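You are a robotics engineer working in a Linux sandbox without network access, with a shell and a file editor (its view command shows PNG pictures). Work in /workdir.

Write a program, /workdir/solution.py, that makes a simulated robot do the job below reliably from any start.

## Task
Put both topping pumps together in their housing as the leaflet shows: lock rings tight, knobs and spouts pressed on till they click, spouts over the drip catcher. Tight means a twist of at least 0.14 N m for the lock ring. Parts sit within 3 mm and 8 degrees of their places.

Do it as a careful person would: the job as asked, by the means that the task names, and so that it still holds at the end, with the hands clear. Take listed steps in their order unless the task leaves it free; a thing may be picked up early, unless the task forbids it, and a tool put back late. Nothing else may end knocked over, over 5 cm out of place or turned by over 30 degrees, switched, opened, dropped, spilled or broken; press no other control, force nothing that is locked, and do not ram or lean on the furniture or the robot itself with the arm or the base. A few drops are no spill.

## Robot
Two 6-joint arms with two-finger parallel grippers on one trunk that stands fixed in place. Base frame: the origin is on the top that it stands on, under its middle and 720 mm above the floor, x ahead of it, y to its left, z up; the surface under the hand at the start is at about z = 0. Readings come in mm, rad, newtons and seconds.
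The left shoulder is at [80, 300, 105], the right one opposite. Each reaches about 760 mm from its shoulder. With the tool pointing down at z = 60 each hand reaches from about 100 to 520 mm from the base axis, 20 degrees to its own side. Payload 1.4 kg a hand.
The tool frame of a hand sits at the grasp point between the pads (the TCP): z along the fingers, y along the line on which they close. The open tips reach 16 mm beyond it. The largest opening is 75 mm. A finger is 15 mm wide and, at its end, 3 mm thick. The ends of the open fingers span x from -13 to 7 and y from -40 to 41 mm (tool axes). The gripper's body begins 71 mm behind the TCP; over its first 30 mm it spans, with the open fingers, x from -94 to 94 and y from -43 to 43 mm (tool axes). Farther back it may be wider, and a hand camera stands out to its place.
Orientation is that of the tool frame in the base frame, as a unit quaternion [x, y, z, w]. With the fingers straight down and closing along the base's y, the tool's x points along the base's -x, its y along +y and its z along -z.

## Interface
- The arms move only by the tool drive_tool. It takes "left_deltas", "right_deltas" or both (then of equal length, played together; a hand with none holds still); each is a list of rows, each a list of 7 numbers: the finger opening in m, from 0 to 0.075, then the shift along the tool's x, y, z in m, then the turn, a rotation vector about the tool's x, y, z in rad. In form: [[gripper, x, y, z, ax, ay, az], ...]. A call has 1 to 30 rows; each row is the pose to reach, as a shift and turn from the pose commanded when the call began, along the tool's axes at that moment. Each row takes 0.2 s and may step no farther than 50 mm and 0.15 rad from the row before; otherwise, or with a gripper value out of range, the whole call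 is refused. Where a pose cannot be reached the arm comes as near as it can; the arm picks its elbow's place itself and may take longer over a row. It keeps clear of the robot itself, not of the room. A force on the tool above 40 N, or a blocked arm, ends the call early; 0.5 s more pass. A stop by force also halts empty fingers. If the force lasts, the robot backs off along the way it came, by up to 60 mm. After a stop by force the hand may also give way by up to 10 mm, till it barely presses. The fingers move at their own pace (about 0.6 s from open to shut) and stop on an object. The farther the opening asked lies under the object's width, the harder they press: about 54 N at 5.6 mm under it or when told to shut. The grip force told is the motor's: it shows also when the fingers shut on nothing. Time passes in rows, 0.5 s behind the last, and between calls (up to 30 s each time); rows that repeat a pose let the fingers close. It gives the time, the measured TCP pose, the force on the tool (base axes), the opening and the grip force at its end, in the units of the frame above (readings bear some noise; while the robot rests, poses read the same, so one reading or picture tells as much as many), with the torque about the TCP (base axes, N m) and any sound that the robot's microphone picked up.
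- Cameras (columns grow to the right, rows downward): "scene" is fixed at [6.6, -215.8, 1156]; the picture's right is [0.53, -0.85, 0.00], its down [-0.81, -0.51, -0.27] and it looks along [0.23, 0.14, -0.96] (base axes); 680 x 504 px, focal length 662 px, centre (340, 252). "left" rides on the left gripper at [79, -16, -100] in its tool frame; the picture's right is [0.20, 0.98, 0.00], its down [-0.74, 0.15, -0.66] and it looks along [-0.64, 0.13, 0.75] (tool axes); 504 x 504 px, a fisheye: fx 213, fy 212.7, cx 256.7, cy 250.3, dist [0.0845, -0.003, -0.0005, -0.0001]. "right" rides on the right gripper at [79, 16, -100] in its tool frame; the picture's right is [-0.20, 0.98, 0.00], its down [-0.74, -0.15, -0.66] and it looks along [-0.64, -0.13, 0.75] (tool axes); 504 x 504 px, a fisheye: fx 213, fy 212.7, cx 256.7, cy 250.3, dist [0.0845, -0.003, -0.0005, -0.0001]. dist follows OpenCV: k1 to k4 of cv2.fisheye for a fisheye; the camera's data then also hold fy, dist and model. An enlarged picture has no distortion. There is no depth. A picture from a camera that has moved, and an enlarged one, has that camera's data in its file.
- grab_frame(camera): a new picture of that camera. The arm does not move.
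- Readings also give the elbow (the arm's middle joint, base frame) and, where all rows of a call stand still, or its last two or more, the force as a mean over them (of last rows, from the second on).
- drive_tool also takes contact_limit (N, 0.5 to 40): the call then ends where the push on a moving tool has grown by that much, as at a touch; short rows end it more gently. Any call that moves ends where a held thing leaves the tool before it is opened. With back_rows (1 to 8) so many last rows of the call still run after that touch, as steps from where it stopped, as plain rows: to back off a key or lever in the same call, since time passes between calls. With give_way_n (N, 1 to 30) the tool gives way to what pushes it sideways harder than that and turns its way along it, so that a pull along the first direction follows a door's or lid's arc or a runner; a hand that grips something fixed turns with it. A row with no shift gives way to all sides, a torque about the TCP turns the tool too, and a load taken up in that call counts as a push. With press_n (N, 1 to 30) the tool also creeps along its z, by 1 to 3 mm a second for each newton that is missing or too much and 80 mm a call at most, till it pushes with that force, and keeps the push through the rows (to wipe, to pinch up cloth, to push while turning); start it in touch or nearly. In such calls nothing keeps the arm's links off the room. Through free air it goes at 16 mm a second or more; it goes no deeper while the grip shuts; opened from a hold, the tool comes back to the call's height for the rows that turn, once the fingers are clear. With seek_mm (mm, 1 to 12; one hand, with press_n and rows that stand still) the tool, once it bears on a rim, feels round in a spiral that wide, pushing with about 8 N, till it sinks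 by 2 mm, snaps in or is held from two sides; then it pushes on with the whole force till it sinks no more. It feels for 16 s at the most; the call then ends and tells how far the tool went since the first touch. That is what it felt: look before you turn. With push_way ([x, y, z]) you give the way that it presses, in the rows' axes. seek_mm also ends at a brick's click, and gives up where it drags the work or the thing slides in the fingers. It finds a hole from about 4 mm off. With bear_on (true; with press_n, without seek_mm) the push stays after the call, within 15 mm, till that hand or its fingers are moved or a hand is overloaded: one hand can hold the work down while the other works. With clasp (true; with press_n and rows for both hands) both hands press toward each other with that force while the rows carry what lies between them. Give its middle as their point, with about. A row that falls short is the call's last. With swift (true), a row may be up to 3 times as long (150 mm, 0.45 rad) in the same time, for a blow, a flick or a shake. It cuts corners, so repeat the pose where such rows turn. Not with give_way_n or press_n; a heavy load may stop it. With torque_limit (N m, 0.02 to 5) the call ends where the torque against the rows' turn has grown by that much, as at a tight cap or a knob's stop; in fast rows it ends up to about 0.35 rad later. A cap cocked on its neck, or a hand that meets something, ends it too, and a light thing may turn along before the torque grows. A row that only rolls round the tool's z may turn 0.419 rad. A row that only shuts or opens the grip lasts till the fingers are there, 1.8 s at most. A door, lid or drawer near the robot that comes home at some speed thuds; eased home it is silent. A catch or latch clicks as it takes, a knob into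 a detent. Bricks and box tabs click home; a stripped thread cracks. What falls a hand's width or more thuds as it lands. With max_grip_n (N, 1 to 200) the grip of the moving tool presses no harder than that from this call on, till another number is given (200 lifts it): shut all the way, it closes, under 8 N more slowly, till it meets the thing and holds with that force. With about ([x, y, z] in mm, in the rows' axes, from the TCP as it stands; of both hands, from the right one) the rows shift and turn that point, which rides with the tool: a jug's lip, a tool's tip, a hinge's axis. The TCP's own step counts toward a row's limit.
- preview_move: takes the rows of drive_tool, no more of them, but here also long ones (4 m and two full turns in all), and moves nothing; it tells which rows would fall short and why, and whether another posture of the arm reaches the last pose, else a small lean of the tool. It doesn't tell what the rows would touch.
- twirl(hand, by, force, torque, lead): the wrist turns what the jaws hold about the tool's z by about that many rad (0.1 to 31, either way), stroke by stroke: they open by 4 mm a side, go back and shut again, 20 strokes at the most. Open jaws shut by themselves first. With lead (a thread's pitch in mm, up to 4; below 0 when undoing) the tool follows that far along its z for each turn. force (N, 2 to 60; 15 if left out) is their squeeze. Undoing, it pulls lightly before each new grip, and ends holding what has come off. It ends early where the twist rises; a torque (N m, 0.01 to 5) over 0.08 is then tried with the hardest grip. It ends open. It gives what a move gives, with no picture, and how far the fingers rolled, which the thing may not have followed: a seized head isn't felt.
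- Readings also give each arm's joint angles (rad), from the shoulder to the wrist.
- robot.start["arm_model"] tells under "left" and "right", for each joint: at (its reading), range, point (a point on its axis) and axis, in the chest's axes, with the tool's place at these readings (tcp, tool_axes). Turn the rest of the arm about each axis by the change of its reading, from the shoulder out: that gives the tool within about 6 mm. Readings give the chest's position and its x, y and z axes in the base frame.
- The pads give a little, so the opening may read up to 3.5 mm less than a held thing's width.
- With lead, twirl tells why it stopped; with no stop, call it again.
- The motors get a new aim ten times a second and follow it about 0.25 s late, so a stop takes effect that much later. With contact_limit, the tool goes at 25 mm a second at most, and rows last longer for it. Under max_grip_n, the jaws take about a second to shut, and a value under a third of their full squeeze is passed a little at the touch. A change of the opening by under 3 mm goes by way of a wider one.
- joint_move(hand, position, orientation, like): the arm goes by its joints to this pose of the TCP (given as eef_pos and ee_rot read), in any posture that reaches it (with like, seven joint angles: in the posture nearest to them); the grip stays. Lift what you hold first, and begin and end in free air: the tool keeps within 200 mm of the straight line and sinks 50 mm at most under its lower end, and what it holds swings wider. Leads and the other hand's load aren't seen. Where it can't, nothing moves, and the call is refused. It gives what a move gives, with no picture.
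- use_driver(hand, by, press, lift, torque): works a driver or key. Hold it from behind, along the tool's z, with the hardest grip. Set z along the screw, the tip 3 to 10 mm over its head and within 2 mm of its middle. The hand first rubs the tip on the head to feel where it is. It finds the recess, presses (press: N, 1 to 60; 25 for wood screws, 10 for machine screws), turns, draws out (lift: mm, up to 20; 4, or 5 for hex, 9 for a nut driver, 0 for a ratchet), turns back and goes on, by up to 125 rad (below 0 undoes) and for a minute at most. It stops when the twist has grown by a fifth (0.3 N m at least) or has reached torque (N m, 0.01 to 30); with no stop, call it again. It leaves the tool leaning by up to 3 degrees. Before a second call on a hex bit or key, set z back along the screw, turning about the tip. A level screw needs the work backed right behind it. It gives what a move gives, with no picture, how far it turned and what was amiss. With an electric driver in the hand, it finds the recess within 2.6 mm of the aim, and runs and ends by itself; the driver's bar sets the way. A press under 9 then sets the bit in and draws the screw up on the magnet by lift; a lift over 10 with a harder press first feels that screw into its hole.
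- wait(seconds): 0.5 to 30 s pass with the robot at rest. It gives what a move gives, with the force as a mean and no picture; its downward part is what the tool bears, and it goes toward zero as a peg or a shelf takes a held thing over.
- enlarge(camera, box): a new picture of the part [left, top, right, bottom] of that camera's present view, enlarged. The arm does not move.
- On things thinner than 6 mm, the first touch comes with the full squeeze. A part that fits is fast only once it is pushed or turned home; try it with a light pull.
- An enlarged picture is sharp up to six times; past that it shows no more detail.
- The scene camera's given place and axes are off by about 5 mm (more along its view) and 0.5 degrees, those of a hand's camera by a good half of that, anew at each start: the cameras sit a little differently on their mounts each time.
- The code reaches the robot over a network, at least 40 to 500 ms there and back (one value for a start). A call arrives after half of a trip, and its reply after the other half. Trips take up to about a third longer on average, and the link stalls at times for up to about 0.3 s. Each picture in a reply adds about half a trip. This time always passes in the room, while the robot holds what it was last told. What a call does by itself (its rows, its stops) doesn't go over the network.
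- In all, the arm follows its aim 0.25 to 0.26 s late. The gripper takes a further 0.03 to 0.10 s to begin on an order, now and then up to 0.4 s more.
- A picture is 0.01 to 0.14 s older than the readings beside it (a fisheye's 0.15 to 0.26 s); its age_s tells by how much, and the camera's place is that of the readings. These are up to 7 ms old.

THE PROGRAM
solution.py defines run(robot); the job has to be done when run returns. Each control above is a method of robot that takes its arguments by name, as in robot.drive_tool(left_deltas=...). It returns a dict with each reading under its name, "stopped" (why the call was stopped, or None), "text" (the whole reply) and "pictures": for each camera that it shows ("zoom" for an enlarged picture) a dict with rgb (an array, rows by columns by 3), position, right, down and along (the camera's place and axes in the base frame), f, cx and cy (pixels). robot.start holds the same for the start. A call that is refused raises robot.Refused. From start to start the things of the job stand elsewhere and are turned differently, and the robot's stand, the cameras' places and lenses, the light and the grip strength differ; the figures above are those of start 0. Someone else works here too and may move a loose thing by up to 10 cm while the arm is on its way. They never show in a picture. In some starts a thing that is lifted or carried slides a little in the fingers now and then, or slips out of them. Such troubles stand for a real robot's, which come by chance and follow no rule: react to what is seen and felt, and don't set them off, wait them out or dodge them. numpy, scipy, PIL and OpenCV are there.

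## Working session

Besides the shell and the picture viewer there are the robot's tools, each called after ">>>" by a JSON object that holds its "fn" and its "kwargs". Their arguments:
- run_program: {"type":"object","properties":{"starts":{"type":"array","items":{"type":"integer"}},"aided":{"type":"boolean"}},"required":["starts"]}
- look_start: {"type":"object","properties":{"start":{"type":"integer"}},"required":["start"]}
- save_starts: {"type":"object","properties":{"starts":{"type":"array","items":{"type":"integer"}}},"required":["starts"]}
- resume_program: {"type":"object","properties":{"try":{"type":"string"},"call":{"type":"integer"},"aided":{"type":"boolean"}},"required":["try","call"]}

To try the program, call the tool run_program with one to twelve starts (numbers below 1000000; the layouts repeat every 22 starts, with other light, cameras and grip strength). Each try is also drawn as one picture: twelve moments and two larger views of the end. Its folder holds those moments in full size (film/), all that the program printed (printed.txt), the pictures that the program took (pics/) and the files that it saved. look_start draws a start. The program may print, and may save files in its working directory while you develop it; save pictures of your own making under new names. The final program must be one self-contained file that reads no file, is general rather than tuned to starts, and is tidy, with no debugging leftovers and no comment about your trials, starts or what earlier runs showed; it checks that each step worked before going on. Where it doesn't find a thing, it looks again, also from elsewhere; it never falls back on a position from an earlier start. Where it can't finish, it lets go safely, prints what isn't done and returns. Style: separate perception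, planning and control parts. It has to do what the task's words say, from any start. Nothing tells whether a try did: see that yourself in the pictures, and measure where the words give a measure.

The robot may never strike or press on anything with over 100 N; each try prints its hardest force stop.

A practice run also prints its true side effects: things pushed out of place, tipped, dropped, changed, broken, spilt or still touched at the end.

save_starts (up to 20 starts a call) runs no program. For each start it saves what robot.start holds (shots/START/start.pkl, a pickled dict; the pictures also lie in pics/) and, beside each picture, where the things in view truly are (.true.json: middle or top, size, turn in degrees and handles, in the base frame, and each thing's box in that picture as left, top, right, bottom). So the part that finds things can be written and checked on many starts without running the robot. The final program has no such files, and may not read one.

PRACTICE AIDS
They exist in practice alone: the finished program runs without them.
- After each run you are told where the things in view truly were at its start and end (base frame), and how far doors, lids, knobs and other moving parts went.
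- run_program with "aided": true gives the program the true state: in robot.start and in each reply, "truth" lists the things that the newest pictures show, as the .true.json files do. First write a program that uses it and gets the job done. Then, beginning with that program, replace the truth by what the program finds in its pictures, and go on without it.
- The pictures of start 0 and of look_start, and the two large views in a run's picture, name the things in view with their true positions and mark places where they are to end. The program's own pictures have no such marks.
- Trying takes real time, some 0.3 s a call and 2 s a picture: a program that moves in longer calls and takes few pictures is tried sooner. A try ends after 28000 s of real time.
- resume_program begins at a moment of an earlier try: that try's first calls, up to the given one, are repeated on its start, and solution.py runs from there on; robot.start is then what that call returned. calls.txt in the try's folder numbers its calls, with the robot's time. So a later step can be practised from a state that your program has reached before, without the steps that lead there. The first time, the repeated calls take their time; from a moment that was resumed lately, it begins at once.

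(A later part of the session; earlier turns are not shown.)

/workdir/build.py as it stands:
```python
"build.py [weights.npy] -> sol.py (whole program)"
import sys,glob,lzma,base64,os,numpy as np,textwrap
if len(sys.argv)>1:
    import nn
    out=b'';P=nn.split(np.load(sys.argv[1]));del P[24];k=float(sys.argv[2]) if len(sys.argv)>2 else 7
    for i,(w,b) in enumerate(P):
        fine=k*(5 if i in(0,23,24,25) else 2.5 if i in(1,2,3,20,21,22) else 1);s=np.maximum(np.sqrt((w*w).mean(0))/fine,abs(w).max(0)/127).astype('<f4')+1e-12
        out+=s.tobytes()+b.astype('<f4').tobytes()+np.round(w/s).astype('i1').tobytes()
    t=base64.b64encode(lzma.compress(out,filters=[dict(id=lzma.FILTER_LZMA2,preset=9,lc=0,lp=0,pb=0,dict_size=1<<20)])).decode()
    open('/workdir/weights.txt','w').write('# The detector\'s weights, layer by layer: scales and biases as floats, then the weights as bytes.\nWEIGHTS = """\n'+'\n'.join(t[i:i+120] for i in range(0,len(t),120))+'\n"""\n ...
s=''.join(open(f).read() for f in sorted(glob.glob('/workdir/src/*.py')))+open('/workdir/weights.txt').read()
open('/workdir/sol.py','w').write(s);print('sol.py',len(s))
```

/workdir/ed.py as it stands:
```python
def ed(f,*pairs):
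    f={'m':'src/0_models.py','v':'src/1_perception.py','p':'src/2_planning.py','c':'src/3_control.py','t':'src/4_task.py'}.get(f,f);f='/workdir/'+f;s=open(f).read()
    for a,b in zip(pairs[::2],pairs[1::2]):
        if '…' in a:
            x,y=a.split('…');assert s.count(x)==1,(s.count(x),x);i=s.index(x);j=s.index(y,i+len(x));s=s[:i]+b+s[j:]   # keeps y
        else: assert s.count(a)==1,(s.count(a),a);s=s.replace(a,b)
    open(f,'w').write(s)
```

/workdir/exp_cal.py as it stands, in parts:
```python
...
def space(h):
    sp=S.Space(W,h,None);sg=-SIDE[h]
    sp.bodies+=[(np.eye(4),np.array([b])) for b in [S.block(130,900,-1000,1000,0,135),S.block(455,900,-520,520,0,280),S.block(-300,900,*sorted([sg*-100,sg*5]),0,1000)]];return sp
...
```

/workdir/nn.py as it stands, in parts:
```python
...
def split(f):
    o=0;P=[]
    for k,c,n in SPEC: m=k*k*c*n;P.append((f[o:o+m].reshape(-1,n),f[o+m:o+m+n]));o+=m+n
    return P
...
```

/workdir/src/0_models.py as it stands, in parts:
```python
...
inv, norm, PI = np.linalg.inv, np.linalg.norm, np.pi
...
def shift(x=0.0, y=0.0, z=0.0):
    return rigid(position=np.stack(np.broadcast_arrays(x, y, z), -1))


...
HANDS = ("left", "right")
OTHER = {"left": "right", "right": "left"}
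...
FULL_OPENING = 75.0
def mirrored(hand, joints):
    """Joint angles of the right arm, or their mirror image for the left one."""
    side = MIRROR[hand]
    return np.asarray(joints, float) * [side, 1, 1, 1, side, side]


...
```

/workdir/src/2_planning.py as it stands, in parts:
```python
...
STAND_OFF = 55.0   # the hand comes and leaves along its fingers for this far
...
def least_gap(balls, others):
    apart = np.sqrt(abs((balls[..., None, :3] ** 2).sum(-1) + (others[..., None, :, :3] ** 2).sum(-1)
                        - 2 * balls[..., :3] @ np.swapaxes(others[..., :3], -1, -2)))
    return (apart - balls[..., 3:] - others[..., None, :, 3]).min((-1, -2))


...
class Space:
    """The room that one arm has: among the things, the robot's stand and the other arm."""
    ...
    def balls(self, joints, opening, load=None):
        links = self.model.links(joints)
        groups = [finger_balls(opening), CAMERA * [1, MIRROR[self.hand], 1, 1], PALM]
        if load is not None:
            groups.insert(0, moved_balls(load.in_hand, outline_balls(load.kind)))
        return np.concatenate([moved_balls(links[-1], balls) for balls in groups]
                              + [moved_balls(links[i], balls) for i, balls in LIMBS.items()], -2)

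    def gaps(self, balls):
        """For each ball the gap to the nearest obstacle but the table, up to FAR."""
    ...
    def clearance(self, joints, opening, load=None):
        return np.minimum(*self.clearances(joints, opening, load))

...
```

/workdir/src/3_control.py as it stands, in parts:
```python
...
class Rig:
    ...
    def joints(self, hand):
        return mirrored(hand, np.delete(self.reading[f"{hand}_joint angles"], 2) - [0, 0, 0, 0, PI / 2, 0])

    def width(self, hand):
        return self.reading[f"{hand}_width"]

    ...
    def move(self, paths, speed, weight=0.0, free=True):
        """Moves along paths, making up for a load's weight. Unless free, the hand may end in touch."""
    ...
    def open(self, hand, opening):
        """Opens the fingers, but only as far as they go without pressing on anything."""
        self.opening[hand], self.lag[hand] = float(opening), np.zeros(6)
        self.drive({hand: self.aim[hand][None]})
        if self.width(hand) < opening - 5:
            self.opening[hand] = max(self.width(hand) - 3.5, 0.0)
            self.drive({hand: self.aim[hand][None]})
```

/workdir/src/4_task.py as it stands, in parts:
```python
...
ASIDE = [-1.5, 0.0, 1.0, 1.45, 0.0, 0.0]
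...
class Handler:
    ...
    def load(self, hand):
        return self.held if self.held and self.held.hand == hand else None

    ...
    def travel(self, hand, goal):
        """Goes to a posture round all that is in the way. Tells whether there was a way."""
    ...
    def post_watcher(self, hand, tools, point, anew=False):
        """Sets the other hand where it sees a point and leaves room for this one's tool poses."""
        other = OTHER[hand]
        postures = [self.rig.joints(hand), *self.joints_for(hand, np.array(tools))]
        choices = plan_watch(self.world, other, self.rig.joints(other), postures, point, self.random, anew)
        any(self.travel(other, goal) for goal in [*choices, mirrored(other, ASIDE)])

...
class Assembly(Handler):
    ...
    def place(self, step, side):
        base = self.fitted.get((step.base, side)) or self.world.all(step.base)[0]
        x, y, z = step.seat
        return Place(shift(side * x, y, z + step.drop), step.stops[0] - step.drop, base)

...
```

```bash
cd /workdir; cat > e.py <<'EOF'
from ed import ed
ed('t','''["scene", OTHER[hand]] + [hand] * closely''','''["scene", OTHER[hand], hand][:2 + closely]''')
EOF
python3 e.py; python3 build.py ema_b.npy; cat > t_arms.py <<'EOF'
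import sys,pickle,glob,numpy as np,harness
from sol import *
np.set_printoptions(suppress=True,precision=2,linewidth=200)
def calls(d):
    f=open(d+'/calls.pkl','rb');o={}
    while 1:
        try: c=pickle.load(f);o[c[0]]=c
        except EOFError: return o
for a in sys.argv[1:]:
    r,s,n=a.split(':');d=f'runs/{r}_start{s}';C=calls(d);job=harness.load(sorted(glob.glob(d+'/ck*.pkl'))[0])
    rd=C[int(n)][3];job.rig.reading=rd
    q={h:job.rig.joints(h) for h in HANDS}
    B={h:Space(job.world,h).balls(q[h],rd[h+'_width']) for h in HANDS}
    D=norm(B['left'][:,None,:3]-B['right'][None,:,:3],axis=2)-B['left'][:,None,3]-B['right'][None,:,3]
    i,j=np.unravel_index(D.argmin(),D.shape)
    print(a,q,'gap',D.min(),i,j,len(D),B['left'][i],B['right'][j])
    for h in HANDS:
        sp=Space(job.world,h);sp.bodies=sp.bodies[:5];g=sp.gaps(B[h][:-2]);print('  ',h,'stand gap',g.min(),g.argmin(),B[h][g.argmin()],rd[h+'_ft_force'],rd[h+'_eef_pos'],rd[h+'_elbow'])
EOF
python3 t_arms.py 022:139:51 022:139:52 022:151:49 022:151:50 022:151:51
```

```text
sol.py 516434
022:139:51 {'left': array([-1.19,  0.36,  1.31,  1.34,  0.18,  0.27]), 'right': array([ 0.66,  0.15,  1.58,  0.71, -0.95, -1.54])} gap 8.193564914513303 63 67 76 [ 210.79 -124.98  327.48   41.  ] [ 248.97 -164.96  400.02   42.  ]
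   left stand gap 40.0 0 [168.93 -49.38 130.34   2.5 ] [-0.9, 2.5, -2.3] [175.6, -32.2, 142.1] [102.8, 194.8, 351.7]
   right stand gap 40.0 0 [313.42  39.24 193.76   2.5 ] [-0.9, -0.9, -0.4] [342.5, 58.2, 229.8] [104.6, -265.3, 366.6]
022:139:52 {'left': array([-1.19,  0.36,  1.31,  1.34,  0.18,  0.27]), 'right': array([ 0.66,  0.15,  1.58,  0.71, -0.95, -1.54])} gap 8.193564914513303 63 67 76 [ 210.79 -124.98  327.48   41.  ] [ 248.97 -164.96  400.02   42.  ]
   left stand gap 40.0 0 [168.93 -49.38 130.34   2.5 ] [-1.2, 0.2, -1.3] [175.9, -32.1, 142.3] [102.8, 194.8, 351.7]
   right stand gap 40.0 0 [313.42  39.24 193.76   2.5 ] [-0.2, 0.8, 0.0] [342.5, 58.2, 229.8] [104.6, -265.3, 366.6]
022:151:49 {'left': array([-0.57, -0.59,  2.11,  1.15,  0.74,  1.17]), 'right': array([ 1.31,  0.1 ,  1.44,  1.19, -0.09, -0.41])} gap -3.1056174707381494 41 41 76 [125.42 129.85 278.96  16.  ] [135.12 110.58 298.18  16.  ]
   left stand gap 34.92321014404297 73 [  9.89 337.45 238.33  44.  ] [0.0, 11.0, -6.3] [183.9, 121.8, 189.3] [-46.2, 367.2, 325.0]
   right stand gap 40.0 0 [136.72  74.93 194.96   2.5 ] [1.1, -9.5, 7.0] [151.5, 38.7, 197.7] [72.4, -255.6, 365.9]
022:151:50 {'left': array([-0.57, -0.59,  2.11,  1.15,  0.74,  1.19]), 'right': array([ 1.32,  0.12,  1.42,  1.21, -0.1 , -0.4 ])} gap -3.9634537037954303 41 41 76 [124.29 131.32 277.69  16.  ] [131.8  112.07 296.65  16.  ]
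   left stand gap 34.92322540283203 73 [  9.89 337.45 238.33  44.  ] [-0.6, 14.6, -7.9] [183.9, 122.2, 188.9] [-46.2, 367.2, 325.0]
   right stand gap 40.0 0 [131.23  75.11 193.89   2.5 ] [-0.3, -17.0, 6.2] [146.6, 38.9, 197.0] [70.6, -249.8, 369.2]
022:151:51 {'left': array([-0.57, -0.61,  2.1 ,  1.08,  0.84,  1.21]), 'right': array([ 1.27,  0.13,  1.5 ,  1.13, -0.2 , -0.46])} gap -7.101576916317551 38 41 76 [131.76 137.51 272.6   16.  ] [141.34 114.69 275.33  16.  ]
   left stand gap 33.77130126953125 73 [  8.3  338.87 236.88  44.  ] [-1.6, 11.6, -2.6] [184.9, 103.9, 210.7] [-48.1, 371.6, 322.0]
   right stand gap 40.0 0 [136.2   78.99 172.26   2.5 ] [1.8, -7.0, 1.8] [151.0, 43.1, 175.3] [76.8, -247.2, 366.1]
```

```bash
cd /workdir; cat > e.py <<'EOF'
from ed import ed
ed('t','''        goal, other = self.joints_for(hand, tool), OTHER[hand]
        if not (self.travel(hand, goal) or self.travel(other, mirrored(other, ASIDE)) and self.travel(hand, goal)):
''','''        """Travels to a tool pose, sending the other arm aside if it is in the way."""
        goal, other = self.joints_for(hand, tool), OTHER[hand]
        apart = least_gap(self.space(hand).balls(goal, FULL_OPENING, self.load(hand)),
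                          self.space(other).balls(self.rig.joints(other), FULL_OPENING))
        if (apart > 20 or self.load(other)) and self.travel(hand, goal):
            return
        if not (self.travel(other, mirrored(other, ASIDE)) and self.travel(hand, goal)):
''',
'''    def joints_for(self, hand, tools):''','''    def space(self, hand):
        return Space(self.world, hand, [self.rig.joints(OTHER[hand])])

    def joints_for(self, hand, tools):''',
'''        space = Space(self.world, hand, [self.rig.joints(OTHER[hand])])
        opening = load.width if load else self.rig.opening[hand]
''','''        space, opening = self.space(hand), load.width if load else self.rig.opening[hand]
''',
'''gaps = Space(self.world, hand).clearance(joints, self.rig.width(hand), self.load(hand))''','''gaps = self.space(hand).clearance(joints, self.rig.width(hand), self.load(hand))''',
'''        tools = [move.take] * (not self.held) + [move.give, shift(z=move.place.rise) @ move.give]
        self.post_watcher(move.hand, tools, move.place.mouth)
''','''        taking = [] if self.held else [move.take @ shift(z=-STAND_OFF), move.take]
        self.post_watcher(move.hand, [*taking, move.give, shift(z=move.place.rise) @ move.give], move.place.mouth)
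''')
EOF
python3 e.py; python3 build.py ema_b.npy; cat cfg.json; cat solution.py
```

```text
sol.py 516845
{"patience":8,"skip":1}
import os,sys
os.environ['OPENBLAS_NUM_THREADS']='1'
sys.path.insert(0,'/workdir')
from harness import run
```

```bash
cd /workdir; sed -n 1,400p src/1_perception.py
```

```text
# ======================================================================================================
# PERCEPTION
# ======================================================================================================

class Detector:
    """A U-shaped network that finds the marks in a picture that is free of local stretch."""

    LAYERS = [(3, 12, 16), (3, 64, 32), (3, 32, 48), (1, 192, 64), (3, 64, 32), (3, 32, 64), (1, 256, 64),
              (3, 64, 48), (3, 48, 64), (1, 256, 48), (3, 48, 32), (3, 32, 48), (1, 48, 256), (3, 64, 48),
              (3, 48, 64), (1, 64, 256), (3, 64, 32), (3, 32, 64), (3, 64, 32), (3, 32, 64), (1, 64, 192),
              (3, 48, 32), (3, 32, 48), (1, 48, 96), (1, 96, len(MARKS)), (1, 96, 4 * len(MARKS))]

    def __init__(self):
        data, at, self.layers = lzma.decompress(base64.b64decode(WEIGHTS)), 0, []
        for size, inputs, outputs in self.LAYERS:
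            count = size * size * inputs * outputs
            scale, bias = np.frombuffer(data, "<f4", 2 * outputs, at).reshape(2, -1)
            weights = np.frombuffer(data, "i1", count, at + 8 * outputs).reshape(-1, outputs)
            self.layers.append((size, weights * scale, bias))
            at += 8 * outputs + count

    def features(self, rgb):
        layers = iter(self.layers)

        def linear(x):
            size, weights, bias = next(layers)
            h, w = x.shape[:2]
            if size == 3:
                padded = np.pad(x, ((1, 1), (1, 1), (0, 0)))
                x = np.lib.stride_tricks.sliding_window_view(padded, (3, 3, x.shape[2]))
            return (x.reshape(h * w, -1) @ weights + bias).reshape(h, w, -1)

        def layer(x):
            return np.maximum(linear(x), 0)

        def refine(x):
            return x + linear(layer(x / np.sqrt((x * x).mean(2, keepdims=True) + 0.05)))

        def fold(x):
            h, w = x.shape[0] // 2, x.shape[1] // 2
            return x.reshape(h, 2, w, -1).swapaxes(1, 2).reshape(h, w, -1)

        def unfold(x):
            h, w = x.shape[:2]
            return x.reshape(h, w, 2, -1).swapaxes(1, 2).reshape(2 * h, 2 * w, -1)

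        fine = layer(layer(fold(layer(fold((np.sqrt(rgb.astype("f4") / 255 + 0.03) - 0.7) * 4)))))
        middle = refine(linear(fold(fine)))
        coarse = refine(linear(fold(middle)))
        coarse = refine(coarse + unfold(linear(refine(linear(fold(coarse))))))
        middle = refine(refine(middle + unfold(linear(coarse))))
        fine = fine + unfold(linear(middle))
        features = layer(fine + linear(layer(fine)))
        return features, linear(features)

    def find(self, rgb):
        """For each mark seen: its number, pixel, pixel error, mm per pixel and likelihood."""
        features, heat = self.features(np.pad(rgb, ((0, -rgb.shape[0] % 32), (0, -rgb.shape[1] % 32), (0, 0)), "edge"))
        heat = 1 / (1 + np.exp(-heat.clip(-30, 30)))
        mass = heat[1:, 1:] + heat[1:, :-1] + heat[:-1, 1:] + heat[:-1, :-1]
        row, column, mark = np.nonzero((mass > 0.1) & (mass == cv2.dilate(mass, np.ones((3, 3)))))
        rows, columns = row[:, None] + [0, 0, 1, 1], column[:, None] + [0, 1, 0, 1]
        _, weights, bias = self.layers[-1]
        out = (features[rows, columns] @ weights + bias).reshape(-1, 4, len(MARKS), 4)[np.arange(len(mark)), :, mark]
        out[..., :2] += np.stack([columns, rows], -1)
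        total = mass[row, column, mark]
        out = (out * heat[rows, columns, mark[:, None], None]).sum(1) / total[:, None]
        return mark, out[:, :2] * 4 + 1.5, 0.05 + np.exp(out[:, 2]), np.exp(out[:, 3]), np.minimum(total, 1)


SIGHTING = np.dtype([("mark", int), ("view", int), ("origin", float, 3), ("ray", float, 3), ("blur", float),
                     ("range", float), ("trust", float)])


def camera_pose(picture):
    axes = np.array([picture["right"], picture["down"], picture["along"]]).T
    return rigid(Rotation.from_matrix(axes).as_matrix(), picture["position"])


def lens_radius(picture, angle):
    """How far from the picture's centre, in focal lengths, a ray at this angle to the axis lands."""
    if picture.get("model") == "fisheye":
        return angle * (1 + sum(k * angle ** (2 * i + 2) for i, k in enumerate(picture["dist"])))
    return np.tan(np.minimum(angle, 1.5))


def lens(picture):
    return np.array([picture["f"], picture.get("fy", picture["f"])]), np.array([picture["cx"], picture["cy"]]) - 0.5


def pixels_of(picture, points):
    focal, centre = lens(picture)
    angle = np.arctan2(norm(points[..., :2], axis=-1), points[..., Z])
    return centre + focal * unit(points[..., :2]) * lens_radius(picture, angle)[..., None]


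def rays_of(picture, pixels):
    focal, centre = lens(picture)
    plane, angles = (pixels - centre) / focal, np.linspace(0, 1.5, 1500)
    angle = np.interp(norm(plane, axis=-1), lens_radius(picture, angles), angles)[..., None]
    return np.concatenate([unit(plane) * np.sin(angle), np.cos(angle)], -1)


def in_picture(picture, points, border=0):
    pixels = pixels_of(picture, points)
    inside = (pixels > border) & (pixels < np.array(picture["rgb"].shape[1::-1]) - 1 - border)
    return inside.all(-1) & (unit(points)[..., Z] > 0.45 + border / 250)


def unstretched(picture):
    """The picture as a stereographic fisheye would show it, so that a ball is round everywhere."""
    if picture.get("model") == "fisheye":
        return picture
    height, width = picture["rgb"].shape[:2]
    out = dict(picture, model="fisheye", dist=[1 / 12, 1 / 120])
    outline = pixels_of(out, rays_of(picture, np.mgrid[0:width:9j, 0:height:9j].reshape(2, -1).T))
    out["cx"], out["cy"] = [picture["cx"], picture["cy"]] - outline.min(0)
    grid = np.stack(np.meshgrid(*[np.arange(int(n)) for n in np.ptp(outline, axis=0)]), -1)
    out["rgb"] = cv2.remap(picture["rgb"], pixels_of(picture, rays_of(out, grid)).astype("f4"), None,
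                           cv2.INTER_CUBIC, borderMode=cv2.BORDER_REPLICATE)
    return out


class View:
    """One picture: its marks as rays, and where the camera stood."""

    def __init__(self, number, camera, picture, detector, joints, opening):
        self.number, self.camera, self.picture = number, camera, picture
        self.joints, self.opening = joints, opening
        self.given = self.pose = camera_pose(picture)
        self.own = np.zeros(6)   # what the calibration leaves unexplained, in standard deviations
        self.matches = {}        # thing -> (its marks, their sightings)
        round_picture = unstretched(picture)
        mark, pixel, error, scale, trust = detector.find(round_picture["rgb"])
        seen = np.zeros(len(mark), SIGHTING)
        seen["mark"], seen["view"], seen["trust"], seen["ray"] = mark, number, trust, rays_of(round_picture, pixel)
        pixel_angle = (1 + seen["ray"][:, Z]) / 2 / picture["f"]
        seen["blur"], seen["range"] = 1.6 * error * pixel_angle / np.sqrt(trust), scale / pixel_angle
        self.seen = seen[in_picture(picture, seen["ray"], 4)]

    def sightings(self, of=None):
        """In base axes: the marks that no thing accounts for, and those of the given one."""
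        free = np.ones(len(self.seen), bool)
        for thing, (_, sightings) in self.matches.items():
            free[sightings] = thing is of
        return placed(self.seen[free], self.pose)

    def covers(self, point):
        return in_picture(self.picture, carry(inv(self.pose), point[None]), 15)[0]


def placed(sightings, pose):
    sightings = sightings.copy()
    sightings["origin"], sightings["ray"] = carry(pose, sightings["origin"]), sightings["ray"] @ pose[:3, :3].T
    return sightings


def agreement(points, sightings, slack):
    """From 0 to 1: how well each point lies on its sighting's ray, at the distance that its size suggests."""
    offset = points - sightings["origin"]
    along = np.maximum(np.einsum("...i,...i", offset, sightings["ray"]), 1)
    aside = (np.einsum("...i,...i", offset, offset) - along ** 2) / (slack ** 2 + (2 * sightings["blur"] * along) ** 2)
    amiss = (np.log(along / sightings["range"]) / RANGE_DOUBT[sightings["mark"]]) ** 2
    return np.exp(-0.5 * np.minimum(aside + amiss ** 2, 60))


def lever(offsets):
    """How points at these offsets move under a small step of their frame (n x 3 x 6)."""
    return np.concatenate([np.broadcast_to(np.eye(3), (len(offsets), 3, 3)), np.cross(offsets[:, None], np.eye(3))], -1)


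def ray_errors(points, sightings, slack=0.0):
    """The matrices that weigh a point's distance from its ray, less for strays, and those distances."""
    offset, ray = points - sightings["origin"], sightings["ray"]
    spread = np.sqrt((sightings["blur"] * norm(offset, axis=1)) ** 2 + 0.25 ** 2 + slack ** 2)
    weigh = (np.eye(3) - ray[:, :, None] * ray[:, None]) / spread[:, None, None]
    weigh /= np.sqrt(1 + ((weigh @ offset[..., None]) ** 2).sum(1, keepdims=True) / 5)
    return weigh, (weigh @ offset[..., None])[..., 0]


def best_pairs(points, marks, sightings, slack):
    """Points and sightings that are each other's best match, and how well they agree."""
    if not len(sightings) or not len(points):
        return np.zeros(0, int), np.zeros(0, int), np.zeros(0)
    table = agreement(points[:, None], sightings, slack) * (marks[:, None] == sightings["mark"])
    merit = table * np.sqrt(sightings["trust"])
    i, j = np.nonzero((table > 0.05) & (merit == merit.max(0)) & (merit == merit.max(1, keepdims=True)))
    return i, j, table[i, j]


def fit_pose(shape, pose, sightings, prior, slacks=(8, 8, 5, 3, 2, 1.5, 1.5)):
    """Fits a thing to sightings, with prior(pose) giving further equations. Gives the pose and each mark's support."""
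    sightings = sightings[np.isin(sightings["mark"], shape.mark_ids)]
    by_view = [sightings[sightings["view"] == view] for view in np.unique(sightings["view"])]
    for slack in slacks:
        points, (rows, values), support = carry(pose, shape.marks), prior(pose), np.zeros(len(shape.marks))
        for seen in by_view:
            i, j, agree = best_pairs(points, shape.mark_ids, seen, slack)
            weigh, error = ray_errors(points[i], seen[j], (slack - 1.5) / 3)
            rows = np.vstack([rows, (weigh @ lever(points[i] - pose[:3, 3])).reshape(-1, 6)])
            values = np.r_[values, -error.ravel()]
            support[i] += agree * seen["trust"][j]
        pose = nudged(pose, np.linalg.solve(rows.T @ rows + np.diag([1e-3] * 3 + [2] * 3), rows.T @ values))
    return pose, support


def near_to(expected, spread):
    """The prior that a pose lies within the given spreads of the expected one."""
    return lambda pose: (np.diag(1 / np.array(spread)), step_between(pose, expected) / spread)


def gripped(tool, in_hand):
    """The prior of a held part: it sits in the fingers as before, unless it is clearly seen to have slid."""
    def prior(pose):
        implied = pose @ inv(in_hand)
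        error = to_step(inv(tool) @ implied)
        rows = np.kron(np.eye(2), tool[:3, :3].T) @ np.vstack([lever((implied - pose)[None, :3, 3])[0], np.eye(6)[3:]])
        spread = np.hypot([1.6, 1, 1.6, 0.015, 0.045, 0.02], error / 2)
        return rows / spread[:, None], -error / spread
    return prior


def slips(in_hand):
    """A part's pose in the fingers, and those into which it may have pivoted on the pads or rolled between them."""
    axes = [np.eye(3)[Y]] + [axis for axis in in_hand[:3, Y:3].T if abs(axis[Y]) < 0.3]
    turns = [0 * UP] + [angle * axis for axis in axes for angle in (0.25, -0.25, 0.5, -0.5, 0.8, -0.8)]
    return shift(z=8) @ to_pose(np.c_[np.zeros((len(turns), 3)), turns]) @ shift(z=-8) @ in_hand


class SceneCamera:
    """How the fixed camera differs from its given place."""
    SPREAD = np.array([8, 8, 12, 0.012, 0.012, 0.012])

    def __init__(self):
        self.values = np.zeros(6)

    def pose(self, view, values, own):
        return view.given @ to_pose((values + 0.002 * own) * self.SPREAD)


class HandCamera:
    """How an arm and its camera differ from their readings."""
    SPREAD = np.array([[0.02, 0.02, 0.02, 0.04, 0.04, 0.04],       # each joint's zero,
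                       [0.01, 0.01, 0.01, 0.01, 0.01, 0.01],       # the error that grows with its angle,
                       [0.0, 0.1, 0.1, 0.1, 0.1, 0.1],             # and its sag;
                       [3, 3, 3, 0.007, 0.007, 0.007],             # the seats of the camera,
                       [5, 5, 4, 0.006, 0.006, 0.006]]             # of the shoulder,
                      + [[0.5] * 3 + [0.002] * 3] * 6)             # and of the other links and the tool
    PLAY = np.array([0.0015, 0.0015, 0.0015, 0.003, 0.003, 0.003])
    MIDDLE = np.array([0, 0.3, 1.5, 1.0, 0, 0])

    def __init__(self, hand, mount):
        self.hand, self.given_mount, self.values = hand, mount, np.zeros(self.SPREAD.size)

    def errors(self, values):
        return values.reshape(values.shape[:-1] + (-1, 6)) * self.SPREAD

    @property
    def mount(self):
        return self.given_mount @ to_pose(self.errors(self.values)[3])

    def links(self, joints, values=None, own=0):
        """Where the links and the tool truly are at these readings."""
        errors = self.errors(self.values if values is None else values)
        zero, growth, sag = np.moveaxis(errors[..., :3, :], -2, 0)
        true = joints + zero + growth * (joints - self.MIDDLE) + sag * self.burden(joints) + own * self.PLAY
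        flaws = to_pose(errors[..., 4:, :].reshape(-1, 6)).reshape(errors.shape[:-2] + (7, 4, 4))
        return link_poses(self.hand, true, flaws)

    @staticmethod
    def burden(joints):
        """The arm's own weight on each joint, to scale."""
        upper, fore, hand = np.moveaxis(np.cumsum(joints[..., 1:4], -1), -1, 0)
        wrist = np.sin(hand) * (0.5 + 0.5 * np.cos(joints[..., 4]))
        elbow = wrist + 3.5 * np.sin(fore - 0.24)
        return np.stack([0 * hand, (elbow + 6 * np.sin(upper)) / 80, elbow / 80, wrist / 10,
                         0.05 * np.cos(hand) * np.sin(joints[..., 4]), 0 * hand], -1)

    def pose(self, view, values, own):
        return self.links(view.joints, values, own)[-1] @ self.given_mount @ to_pose(self.errors(values)[..., 3, :])

    def fingertip_equations(self, view):
        """What the fingertips in a view tell about the camera's seat."""
        tips = np.outer([-1, 1], [0, view.opening / 2 + 1.2, 0]) + [0, 0, 16]
        seen = placed(view.seen, self.mount)
        i, j, _ = best_pairs(tips, np.full(2, MARKS.index("fingertip")), seen, 3)
        weigh, error = ray_errors(tips[i], seen[j], 1)
        rows = np.zeros((3 * len(i),) + self.SPREAD.shape)
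        slopes = -weigh @ lever(tips[i] - self.mount[:3, 3]) @ np.kron(np.eye(2), self.mount[:3, :3])
        rows[:, 3] = slopes.reshape(-1, 6) * self.SPREAD[3]
        return rows.reshape(-1, self.SPREAD.size), -error.ravel()

    def solve(self, tools):
        """The readings at which the tool truly has these poses."""
        joints = wanted = solve_joints(self.hand, tools)
        for _ in range(3):
            joints = joints + wanted - solve_joints(self.hand, self.links(joints)[-1])
        return joints


class Equations:
    """Normal equations in the steps of several unknowns, each known by a key."""

    def __init__(self, sizes):
        self.sizes, total = dict(sizes), sum(sizes.values())
        self.normal, self.pull = np.zeros((total, total)), np.zeros(total)

    def columns(self, keys):
        ends = dict(zip(self.sizes, np.cumsum(list(self.sizes.values()))))
        return np.concatenate([np.arange(ends[key] - self.sizes[key], ends[key]) for key in keys])

    def extended(self, keys):
        """A copy with a further pose among its unknowns for each key."""
        other, n = Equations(self.sizes | dict.fromkeys(keys, 6)), len(self.pull)
        other.normal[:n, :n], other.pull[:n] = self.normal, self.pull
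        return other

    def add(self, keys, rows, values):
        columns = self.columns(keys)
        self.normal[np.ix_(columns, columns)] += rows.T @ rows
        self.pull[columns] += rows.T @ values

    def eliminate(self, key):
        """Takes an unknown out, and keeps what it tells about the others."""
        gone, kept = self.columns([key]), self.columns([other for other in self.sizes if other is not key])
        tie = self.normal[np.ix_(gone, kept)]
        gain = np.linalg.solve(self.normal[np.ix_(gone, gone)] + 1e-4 * np.eye(6), tie).T
        self.normal, self.pull = self.normal[np.ix_(kept, kept)] - gain @ tie, self.pull[kept] - gain @ self.pull[gone]
        self.normal = (self.normal + self.normal.T) / 2
        del self.sizes[key]


class World:
    """All that the pictures have shown: where the things are, and where the cameras and hands truly were."""

    def __init__(self, mounts):
        self.detector = Detector()
        self.cameras = {"scene": SceneCamera(), **{hand: HandCamera(hand, mounts[hand]) for hand in HANDS}}
        self.doubt = {name: np.eye(len(camera.values)) for name, camera in self.cameras.items()}
        self.memory = Equations({name: len(camera.values) for name, camera in self.cameras.items()})
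        self.things, self.views = [], []
        self.count = self.last_loss = 0   # the number of views so far, and when a thing was last lost
        self.random = np.random.default_rng(0)

    def all(self, kind):
        return [thing for thing in self.things if thing.kind == kind]

    def missing(self):
        return [kind for kind, shape in SHAPES.items() if len(self.all(kind)) < shape.count]

    def add_view(self, camera, picture, joints=None, opening=None):
        view = View(self.count, camera, picture, self.detector, joints, opening)
        self.count += 1
        self.views.append(view)
        self.register(view)
        return view

    def remember(self, keep=0):
        """Boils all but the newest views down to equations."""
        while len(self.views) > keep:
            view = self.views.pop(0)
            self.memory = self.memory.extended([view])
            self.add_equations(self.memory, view, 0.3)
            self.memory.eliminate(view)

    def loosen(self, thing, pose=None, spread=None, since=None):
        """The thing has moved, or may have: earlier pictures no longer hold it. Without a spread it rests."""
        self.memory.add([thing], *self.prior(thing)(thing.pose))
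        self.memory.eliminate(thing)
        self.memory = self.memory.extended([thing])
        thing.pose = thing.pose if pose is None else pose
        thing.belief = spread and (thing.pose, spread)
        thing.since = self.count if since is None else since
        for view in self.views:
            view.matches.pop(thing, None)

    def admit(self, thing):
        self.things.append(thing)
        self.memory = self.memory.extended([thing])

    def forget(self, thing):
        self.loosen(thing)
        self.memory.eliminate(thing)
        self.things.remove(thing)
        self.last_loss = self.count

    def shelves(self):
        """The surfaces above the table that a part may lie on: each a pose and a solid."""
        return ([(board.pose, board.shape.solids[0]) for board in self.all("left board") + self.all("right board")]
                + [(body.pose, body.shape.solids[1]) for body in self.all("body") if body.fitted])

    def floor(self, points):
        """The height of what is under each point."""
        height = np.zeros(points.shape[:-1])
        for pose, solid in self.shelves():
            over = (abs(carry(inv(pose), points)[..., :2] - solid[:2]) < solid[3:5]).all(-1)
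            height[over] = pose[Z, 3] + solid[Z] + solid[3 + Z]
        return height

    def resting(self, shape):
```

>>> {"fn": "run_program", "kwargs": {"starts": [133,137,139,143,144,148,151,153], "aided": true}}

```text
start 133: the program ran to its end; ended at 1274 s after 742 calls; force stops 0; side effects: none; picture: runs/023_start133/film.png
truly, at the start (base frame, mm): pump housing middle [303.0, -125.0, 41.0], turned -90.0 degrees; drip catcher middle [468.0, -621.0, 10.0], turned -173.0 degrees; pump jar middle [470.0, 224.0, 58.0], turned -178.0 degrees; pump body middle [462.0, 37.0, 65.0], turned -178.0 degrees; return spring middle [88.0, -77.0, 35.0], turned 133.0 degrees; plunger middle [242.0, 108.0, 50.0], turned -53.0 degrees; pump jar middle [441.0, -455.0, 58.0], turned 70.0 degrees; pump body middle [410.0, -321.0, 65.0], turned -91.0 degrees; valve ball middle [132.0, -314.0, 8.0], turned 138.0 degrees; return spring middle [355.0, -540.0, 35.0], turned 62.0 degrees; plunger middle [70.0, -414.0, 42.0], turned -163.0 degrees; lock ring middle [140.0, 92.0, 9.0], turned 141.0 degrees; pump knob middle [317.0, 206.0, 22.0], turned 86.0 degrees; spout middle [302.0, 314.0, 8.0], turned 49.0 degrees; lock ring middle [179.0, -555.0, 9.0], turned -129.0 degrees; pump knob middle [42.0, -168.0, 13.0], turned -136.0 degrees
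truly, at the end (base frame, mm): pump housing middle [303.0, -125.0, 41.0], turned -90.0 degrees; drip catcher middle [236.0, -124.0, 19.0], turned -90.0 degrees; pump jar middle [336.0, -73.0, 62.0], turned 89.0 degrees; pump body middle [336.0, -73.0, 83.0], turned -91.0 degrees; plunger middle [352.0, -74.0, 146.0], turned -69.0 degrees; pump jar middle [336.0, -177.0, 62.0], turned 89.0 degrees; pump body middle [336.0, -177.0, 83.0], turned -91.0 degrees; plunger middle [353.0, -177.0, 146.0], turned 0.0 degrees; lock ring middle [352.0, -74.0, 137.0], turned 110.0 degrees; pump knob middle [352.0, -74.0, 191.0], turned 56.0 degrees; spout middle [268.0, -175.0, 145.0], turned -91.0 degrees; lock ring middle [352.0, -177.0, 137.0], turned -52.0 degrees; pump knob middle [353.0, -177.0, 191.0], turned 74.0 degrees; spout middle [268.0, -72.0, 145.0], turned -92.0 degrees
done 17 fitted 17 missing []

start 137: the program ran to its end; ended at 1082 s after 664 calls; force stops 0; side effects: none; picture: runs/023_start137/film.png
truly, at the start (base frame, mm): pump housing middle [305.0, -206.0, 41.0], turned 89.0 degrees; drip catcher middle [391.0, -673.0, 10.0], turned 177.0 degrees; pump jar middle [420.0, 149.0, 56.0], turned 32.0 degrees; pump body middle [458.0, -193.0, 57.0], turned -1.0 degrees; return spring middle [182.0, 171.0, 35.0], turned -113.0 degrees; plunger middle [127.0, 54.0, 42.0], turned 35.0 degrees; pump jar middle [413.0, -522.0, 58.0], turned -90.0 degrees; pump body middle [413.0, -422.0, 65.0], turned -90.0 degrees; valve ball middle [143.0, -297.0, 8.0], turned -34.0 degrees; return spring middle [393.0, -332.0, 35.0], turned -179.0 degrees; plunger middle [287.0, -524.0, 50.0], turned -85.0 degrees; lock ring middle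 [279.0, 1.0, 17.0], turned 142.0 degrees; pump knob middle [374.0, -4.0, 21.0], turned 73.0 degrees; spout middle [278.0, 176.0, 8.0], turned 134.0 degrees; lock ring middle [324.0, -350.0, 15.0], turned 7.0 degrees; pump knob middle [143.0, -484.0, 13.0], turned 88.0 degrees
truly, at the end (base frame, mm): pump housing middle [305.0, -206.0, 41.0], turned 89.0 degrees; drip catcher middle [373.0, -207.0, 19.0], turned -92.0 degrees; pump jar middle [274.0, -153.0, 62.0], turned -92.0 degrees; pump body middle [271.0, -256.0, 83.0], turned 89.0 degrees; plunger middle [258.0, -153.0, 146.0], turned -27.0 degrees; pump jar middle [271.0, -256.0, 62.0], turned -91.0 degrees; pump body middle [274.0, -153.0, 83.0], turned 88.0 degrees; plunger middle [255.0, -256.0, 146.0], turned -56.0 degrees; lock ring middle [255.0, -256.0, 137.0], turned 176.0 degrees; pump knob middle [255.0, -256.0, 191.0], turned 102.0 degrees; spout middle [340.0, -257.0, 145.0], turned 89.0 degrees; lock ring middle [258.0, -152.0, 137.0], turned -95.0 degrees; pump knob middle [258.0, -153.0, 191.0], turned -138.0 degrees; spout middle [343.0, -155.0, 145.0], turned 88.0 degrees; teal drying board middle [338.0, -470.0, 23.0], turned -90.0 degrees
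spout: it didn't click
done 17 fitted 17 missing []

start 139: the program ran to its end; ended at 1278 s after 885 calls; force stops 0; side effects: none; picture: runs/023_start139/film.png
truly, at the start (base frame, mm): pump housing middle [287.0, 184.0, 41.0], turned 93.0 degrees; drip catcher middle [516.0, -274.0, 10.0], turned -153.0 degrees; pump jar middle [334.0, 592.0, 50.0], turned -113.0 degrees; pump body middle [270.0, 355.0, 65.0], turned -85.0 degrees; valve ball middle [524.0, 529.0, 8.0], turned -168.0 degrees; return spring middle [375.0, 491.0, 43.0], turned -67.0 degrees; plunger middle [99.0, 191.0, 42.0], turned -13.0 degrees; pump jar middle [518.0, -116.0, 55.0], turned -117.0 degrees; pump body middle [387.0, -27.0, 65.0], turned 13.0 degrees; valve ball middle [434.0, 243.0, 8.0], turned 175.0 degrees; plunger middle [189.0, -229.0, 42.0], turned 85.0 degrees; lock ring middle [116.0, 470.0, 9.0], turned 123.0 degrees; pump knob middle [230.0, 580.0, 13.0], turned -100.0 degrees; spout middle [195.0, 603.0, 8.0], turned 132.0 degrees; lock ring middle [349.0, -150.0, 17.0], turned -34.0 degrees; pump knob middle [125.0, 29.0, 13.0], turned -59.0 degrees
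truly, at the end (base frame, mm): pump housing middle [287.0, 184.0, 41.0], turned 93.0 degrees; drip catcher middle [354.0, 187.0, 19.0], turned 93.0 degrees; pump jar middle [252.0, 233.0, 62.0], turned -88.0 degrees; pump body middle [256.0, 131.0, 83.0], turned 93.0 degrees; plunger middle [240.0, 130.0, 146.0], turned -53.0 degrees; pump jar middle [256.0, 131.0, 62.0], turned -87.0 degrees; pump body middle [252.0, 233.0, 83.0], turned 93.0 degrees; return spring middle [256.0, 172.0, 47.0], turned -87.0 degrees; lock ring middle [241.0, 130.0, 137.0], turned 69.0 degrees; pump knob middle [240.0, 130.0, 191.0], turned -12.0 degrees; spout middle [320.0, 237.0, 145.0], turned 94.0 degrees; lock ring middle [236.0, 233.0, 137.0], turned 3.0 degrees; pump knob middle [279.0, -21.0, 21.0], turned -43.0 degrees; spout middle [325.0, 135.0, 145.0], turned 93.0 degrees
body: stopped in row 6 (left hand): the held thing left the tool; the commanded pose is now the measured one
red knob: the red knob wasn't seen where it had been
red knob: it didn't click
red knob: it didn't click
red knob: it didn't click
red knob: it didn't click
red knob: it didn't click
red knob: it didn't click
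GIVEUP red knob
spout: there is no room to set it down
spout: there is no room to set it down
spout: there is no room to set it down
spout: there is no room to set it down
catcher: the catcher slid in the fingers
catcher: it didn't go in
done 16 fitted 16 missing []

start 143: the program ran to its end; ended at 2006 s after 1574 calls; force stops 0; side effects: none; picture: runs/023_start143/film.png
truly, at the start (base frame, mm): pump housing middle [303.0, -125.0, 41.0], turned -90.0 degrees; drip catcher middle [317.0, -628.0, 10.0], turned -130.0 degrees; pump jar middle [372.0, 222.0, 58.0], turned 20.0 degrees; pump body middle [517.0, 261.0, 57.0], turned -157.0 degrees; valve ball middle [65.0, -99.0, 8.0], turned -112.0 degrees; return spring middle [453.0, -122.0, 35.0], turned 106.0 degrees; plunger middle [287.0, 68.0, 50.0], turned -100.0 degrees; pump jar middle [387.0, -460.0, 58.0], turned -29.0 degrees; pump body middle [542.0, -435.0, 57.0], turned -159.0 degrees; valve ball middle [144.0, -25.0, 8.0], turned 63.0 degrees; return spring middle [384.0, -286.0, 43.0], turned -76.0 degrees; plunger middle [126.0, -290.0, 9.0], turned -84.0 degrees; lock ring middle [450.0, -43.0, 9.0], turned 21.0 degrees; pump knob middle [103.0, 83.0, 13.0], turned 84.0 degrees; spout middle [381.0, 73.0, 16.0], turned 173.0 degrees; lock ring middle [448.0, -195.0, 9.0], turned 179.0 degrees
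truly, at the end (base frame, mm): pump housing middle [303.0, -125.0, 41.0], turned -90.0 degrees; drip catcher middle [235.0, -126.0, 19.0], turned -90.0 degrees; pump jar middle [336.0, -74.0, 62.0], turned 90.0 degrees; pump body middle [336.0, -74.0, 83.0], turned -89.0 degrees; plunger middle [354.0, -176.0, 146.0], turned -101.0 degrees; pump jar middle [337.0, -176.0, 62.0], turned -90.0 degrees; pump body middle [337.0, -176.0, 83.0], turned -90.0 degrees; plunger middle [126.0, -290.0, 9.0], turned -84.0 degrees; lock ring middle [353.0, -176.0, 137.0], turned 66.0 degrees; pump knob middle [103.0, 83.0, 13.0], turned 84.0 degrees; spout middle [267.0, -74.0, 145.0], turned -91.0 degrees; lock ring middle [448.0, -195.0, 9.0], turned 179.0 degrees; pump knob middle [354.0, -176.0, 191.0], turned -59.0 degrees; spout middle [267.0, -175.0, 144.0], turned -91.0 degrees
plunger: the plunger wasn't found
plunger: the plunger wasn't found
plunger: the plunger wasn't found
plunger: the plunger wasn't found
plunger: the plunger wasn't found
plunger: the plunger wasn't found
plunger: the plunger wasn't found
plunger: the plunger wasn't found
GIVEUP plunger
catcher: the fingers didn't get round the catcher
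done 14 fitted 14 missing ['plunger']

start 144: the program ran to its end; ended at 1284 s after 862 calls; force stops 8, the hardest at 51 N; side effects: none; picture: runs/023_start144/film.png
truly, at the start (base frame, mm): pump housing middle [179.0, -133.0, 41.0], turned -88.0 degrees; drip catcher middle [269.0, -582.0, 10.0], turned 168.0 degrees; pump jar middle [361.0, 239.0, 57.0], turned -1.0 degrees; pump body middle [383.0, 76.0, 65.0], turned 145.0 degrees; valve ball middle [556.0, 227.0, 8.0], turned -48.0 degrees; return spring middle [163.0, 150.0, 11.0], turned 90.0 degrees; plunger middle [142.0, 215.0, 9.0], turned 85.0 degrees; pump jar middle [523.0, -484.0, 54.0], turned -172.0 degrees; pump body middle [394.0, -328.0, 65.0], turned 83.0 degrees; valve ball middle [408.0, -142.0, 8.0], turned 86.0 degrees; return spring middle [322.0, -149.0, 35.0], turned -175.0 degrees; plunger middle [441.0, -478.0, 50.0], turned -105.0 degrees; lock ring middle [120.0, 112.0, 9.0], turned -120.0 degrees; pump knob middle [324.0, -40.0, 13.0], turned -145.0 degrees; spout middle [431.0, 247.0, 13.0], turned 118.0 degrees; lock ring middle [382.0, -435.0, 17.0], turned -65.0 degrees
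truly, at the end (base frame, mm): pump housing middle [179.0, -133.0, 41.0], turned -88.0 degrees; drip catcher middle [402.0, -61.0, 10.0], turned -175.0 degrees; pump jar middle [211.0, -80.0, 62.0], turned -87.0 degrees; pump body middle [211.0, -80.0, 83.0], turned -87.0 degrees; plunger middle [231.0, -183.0, 146.0], turned -90.0 degrees; pump jar middle [214.0, -184.0, 62.0], turned -89.0 degrees; pump body middle [215.0, -184.0, 83.0], turned -90.0 degrees; plunger middle [227.0, -80.0, 146.0], turned -26.0 degrees; lock ring middle [231.0, -184.0, 137.0], turned -90.0 degrees; pump knob middle [227.0, -80.0, 191.0], turned 97.0 degrees; spout middle [146.0, -184.0, 145.0], turned -90.0 degrees; lock ring middle [227.0, -79.0, 137.0], turned 33.0 degrees; pump knob middle [231.0, -183.0, 191.0], turned -51.0 degrees; spout middle [142.0, -84.0, 145.0], turned -87.0 degrees
jar: the jar doesn't lie as planned
catcher: stopped in row 5 (right hand): the force on the tool passed its limit at 49 N (the readings are from after the stop); the commanded pose is now the measured one
catcher: stopped in row 7 (right hand): the force on the tool passed its limit at 50 N (the readings are from after the stop); the commanded pose is now the measured one
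catcher: stopped in row 6 (right hand): the force on the tool passed its limit at 50 N (the readings are from after the stop); the commanded pose is now the measured one
catcher: stopped in row 6 (right hand): the force on the tool passed its limit at 47 N (the readings are from after the stop); the commanded pose is now the measured one
catcher: stopped in row 6 (right hand): the force on the tool passed its limit at 48 N (the readings are from after the stop); the commanded pose is now the measured one
catcher: stopped in row 6 (right hand): the force on the tool passed its limit at 50 N (the readings are from after the stop); the commanded pose is now the measured one
catcher: stopped in row 6 (right hand): the force on the tool passed its limit at 51 N (the readings are from after the stop); the commanded pose is now the measured one
catcher: stopped in row 6 (right hand): the force on the tool passed its limit at 49 N (the readings are from after the stop); the commanded pose is now the measured one
GIVEUP catcher
spout: the spout wasn't seen well
spout: the spout wasn't seen well
spout: the spout wasn't seen well
spout: the spout wasn't seen well
spout: the spout wasn't seen well
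spout: the spout wasn't seen well
spout: the spout wasn't seen well
spout: the spout wasn't seen well
spout: the spout wasn't seen well
spout: the spout wasn't seen well
GIVEUP spout
done 16 fitted 16 missing []

start 148: the program ran to its end; ended at 1306 s after 789 calls; force stops 0; side effects: none; picture: runs/023_start148/film.png
truly, at the start (base frame, mm): pump housing middle [303.0, -225.0, 41.0], turned -90.0 degrees; drip catcher middle [400.0, -673.0, 10.0], turned 156.0 degrees; pump jar middle [497.0, 124.0, 56.0], turned 144.0 degrees; pump body middle [513.0, -2.0, 36.0], turned 180.0 degrees; valve ball middle [445.0, -261.0, 8.0], turned 95.0 degrees; return spring middle [145.0, 59.0, 35.0], turned 100.0 degrees; plunger middle [198.0, 175.0, 42.0], turned -22.0 degrees; pump jar middle [517.0, -508.0, 54.0], turned 25.0 degrees; pump body middle [393.0, -410.0, 65.0], turned 34.0 degrees; valve ball middle [333.0, -558.0, 16.0], turned -180.0 degrees; return spring middle [52.0, -488.0, 35.0], turned 132.0 degrees; plunger middle [242.0, -629.0, 42.0], turned -138.0 degrees; lock ring middle [314.0, 191.0, 9.0], turned -150.0 degrees; pump knob middle [109.0, -4.0, 13.0], turned -10.0 degrees; spout middle [330.0, 78.0, 16.0], turned 104.0 degrees; lock ring middle [124.0, -529.0, 9.0], turned 166.0 degrees
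truly, at the end (base frame, mm): pump housing middle [303.0, -225.0, 41.0], turned -90.0 degrees; drip catcher middle [235.0, -224.0, 19.0], turned 90.0 degrees; pump jar middle [336.0, -173.0, 62.0], turned 91.0 degrees; pump body middle [336.0, -173.0, 83.0], turned -88.0 degrees; plunger middle [352.0, -173.0, 146.0], turned -68.0 degrees; pump jar middle [337.0, -277.0, 62.0], turned 90.0 degrees; pump body middle [337.0, -277.0, 83.0], turned -90.0 degrees; plunger middle [353.0, -276.0, 146.0], turned -93.0 degrees; lock ring middle [352.0, -173.0, 137.0], turned -177.0 degrees; pump knob middle [352.0, -173.0, 191.0], turned -70.0 degrees; spout middle [267.0, -174.0, 145.0], turned -89.0 degrees; lock ring middle [353.0, -277.0, 137.0], turned -43.0 degrees; pump knob middle [353.0, -276.0, 191.0], turned -25.0 degrees; spout middle [268.0, -278.0, 145.0], turned -89.0 degrees; teal drying board middle [338.0, -470.0, 23.0], turned -90.0 degrees
jar: it didn't go in
body: the fingers didn't get round the body
red knob: the red knob doesn't lie as planned
red knob: the red knob doesn't lie as planned
spout: it didn't click
done 17 fitted 17 missing []

start 151: the program ran to its end; ended at 2304 s after 1788 calls; force stops 0; side effects: none; picture: runs/023_start151/film.png
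truly, at the start (base frame, mm): pump housing middle [388.0, -228.0, 41.0], turned 7.0 degrees; drip catcher middle [306.0, -726.0, 10.0], turned -153.0 degrees; pump jar middle [413.0, 72.0, 58.0], turned -90.0 degrees; pump body middle [384.0, 191.0, 57.0], turned 92.0 degrees; return spring middle [133.0, 149.0, 35.0], turned 20.0 degrees; pump jar middle [386.0, -577.0, 58.0], turned -144.0 degrees; pump body middle [413.0, -422.0, 65.0], turned -90.0 degrees; valve ball middle [85.0, -432.0, 8.0], turned 111.0 degrees; return spring middle [196.0, -230.0, 35.0], turned 60.0 degrees; plunger middle [601.0, -553.0, 42.0], turned 94.0 degrees; lock ring middle [250.0, 197.0, 9.0], turned -124.0 degrees; pump knob middle [136.0, 29.0, 13.0], turned 2.0 degrees; spout middle [449.0, -36.0, 18.0], turned -110.0 degrees; lock ring middle [33.0, -461.0, 9.0], turned -147.0 degrees; pump knob middle [158.0, -545.0, 13.0], turned 97.0 degrees; spout middle [197.0, -310.0, 8.0], turned -84.0 degrees
truly, at the end (base frame, mm): pump housing middle [388.0, -228.0, 41.0], turned 7.0 degrees; drip catcher middle [396.0, -294.0, 19.0], turned 7.0 degrees; pump jar middle [332.0, -201.0, 62.0], turned -173.0 degrees; pump body middle [435.0, -189.0, 83.0], turned 6.0 degrees; plunger middle [433.0, -173.0, 146.0], turned 170.0 degrees; pump jar middle [435.0, -189.0, 62.0], turned -174.0 degrees; pump body middle [331.0, -200.0, 83.0], turned 6.0 degrees; plunger middle [330.0, -184.0, 146.0], turned 148.0 degrees; lock ring middle [330.0, -184.0, 137.0], turned -162.0 degrees; pump knob middle [330.0, -184.0, 191.0], turned 31.0 degrees; spout middle [474.0, -67.0, 28.0], turned 120.0 degrees; lock ring middle [433.0, -173.0, 137.0], turned 129.0 degrees; pump knob middle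 [433.0, -173.0, 191.0], turned -166.0 degrees; spout middle [339.0, -269.0, 145.0], turned 6.0 degrees
ring: the arm fell short
ring: the arm fell short
brown knob: the fingers missed the brown knob
spout: the fingers didn't get round the spout
spout: the spout wasn't seen where it had been
spout: the spout wasn't found
spout: the spout wasn't found
spout: the spout wasn't found
spout: the spout wasn't found
spout: the fingers didn't get round the spout
spout: the spout doesn't lie as planned
GIVEUP spout
catcher: it didn't go in
done 16 fitted 16 missing []

start 153: the program ran to its end; ended at 1258 s after 750 calls; force stops 0; side effects: none; picture: runs/023_start153/film.png
truly, at the start (base frame, mm): pump housing middle [317.0, 169.0, 41.0], turned -89.0 degrees; drip catcher middle [375.0, -314.0, 10.0], turned -44.0 degrees; pump jar middle [377.0, 537.0, 58.0], turned -153.0 degrees; pump body middle [413.0, 372.0, 65.0], turned -90.0 degrees; valve ball middle [119.0, 88.0, 8.0], turned -62.0 degrees; return spring middle [451.0, 270.0, 11.0], turned -179.0 degrees; plunger middle [238.0, 567.0, 42.0], turned 174.0 degrees; pump jar middle [452.0, -149.0, 58.0], turned -25.0 degrees; pump body middle [418.0, -27.0, 65.0], turned -93.0 degrees; return spring middle [68.0, 110.0, 35.0], turned -124.0 degrees; plunger middle [344.0, -113.0, 50.0], turned 118.0 degrees; lock ring middle [129.0, 521.0, 9.0], turned 143.0 degrees; pump knob middle [277.0, 337.0, 21.0], turned -140.0 degrees; spout middle [239.0, 401.0, 16.0], turned -92.0 degrees; lock ring middle [260.0, -175.0, 17.0], turned -168.0 degrees; pump knob middle [278.0, -99.0, 21.0], turned 137.0 degrees
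truly, at the end (base frame, mm): pump housing middle [317.0, 169.0, 41.0], turned -89.0 degrees; drip catcher middle [250.0, 167.0, 19.0], turned 91.0 degrees; pump jar middle [349.0, 222.0, 62.0], turned 90.0 degrees; pump body middle [349.0, 222.0, 83.0], turned -90.0 degrees; plunger middle [365.0, 222.0, 146.0], turned 114.0 degrees; pump jar middle [350.0, 117.0, 62.0], turned 92.0 degrees; pump body middle [350.0, 117.0, 83.0], turned -88.0 degrees; valve ball middle [154.0, 85.0, 8.0], turned -13.0 degrees; plunger middle [366.0, 118.0, 146.0], turned -94.0 degrees; lock ring middle [365.0, 222.0, 137.0], turned 102.0 degrees; pump knob middle [365.0, 222.0, 191.0], turned -79.0 degrees; spout middle [280.0, 222.0, 145.0], turned -90.0 degrees; lock ring middle [366.0, 118.0, 137.0], turned -179.0 degrees; pump knob middle [366.0, 118.0, 191.0], turned -178.0 degrees; spout middle [281.0, 115.0, 145.0], turned -88.0 degrees
ball: the fingers didn't get round the ball
ball: there is no clear way
ball: the arm fell short
ball: the arm fell short
ball: the arm fell short
ball: the arm fell short
ball: the arm fell short
ball: the arm fell short
GIVEUP ball
spout: it didn't click
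done 16 fitted 16 missing []
```

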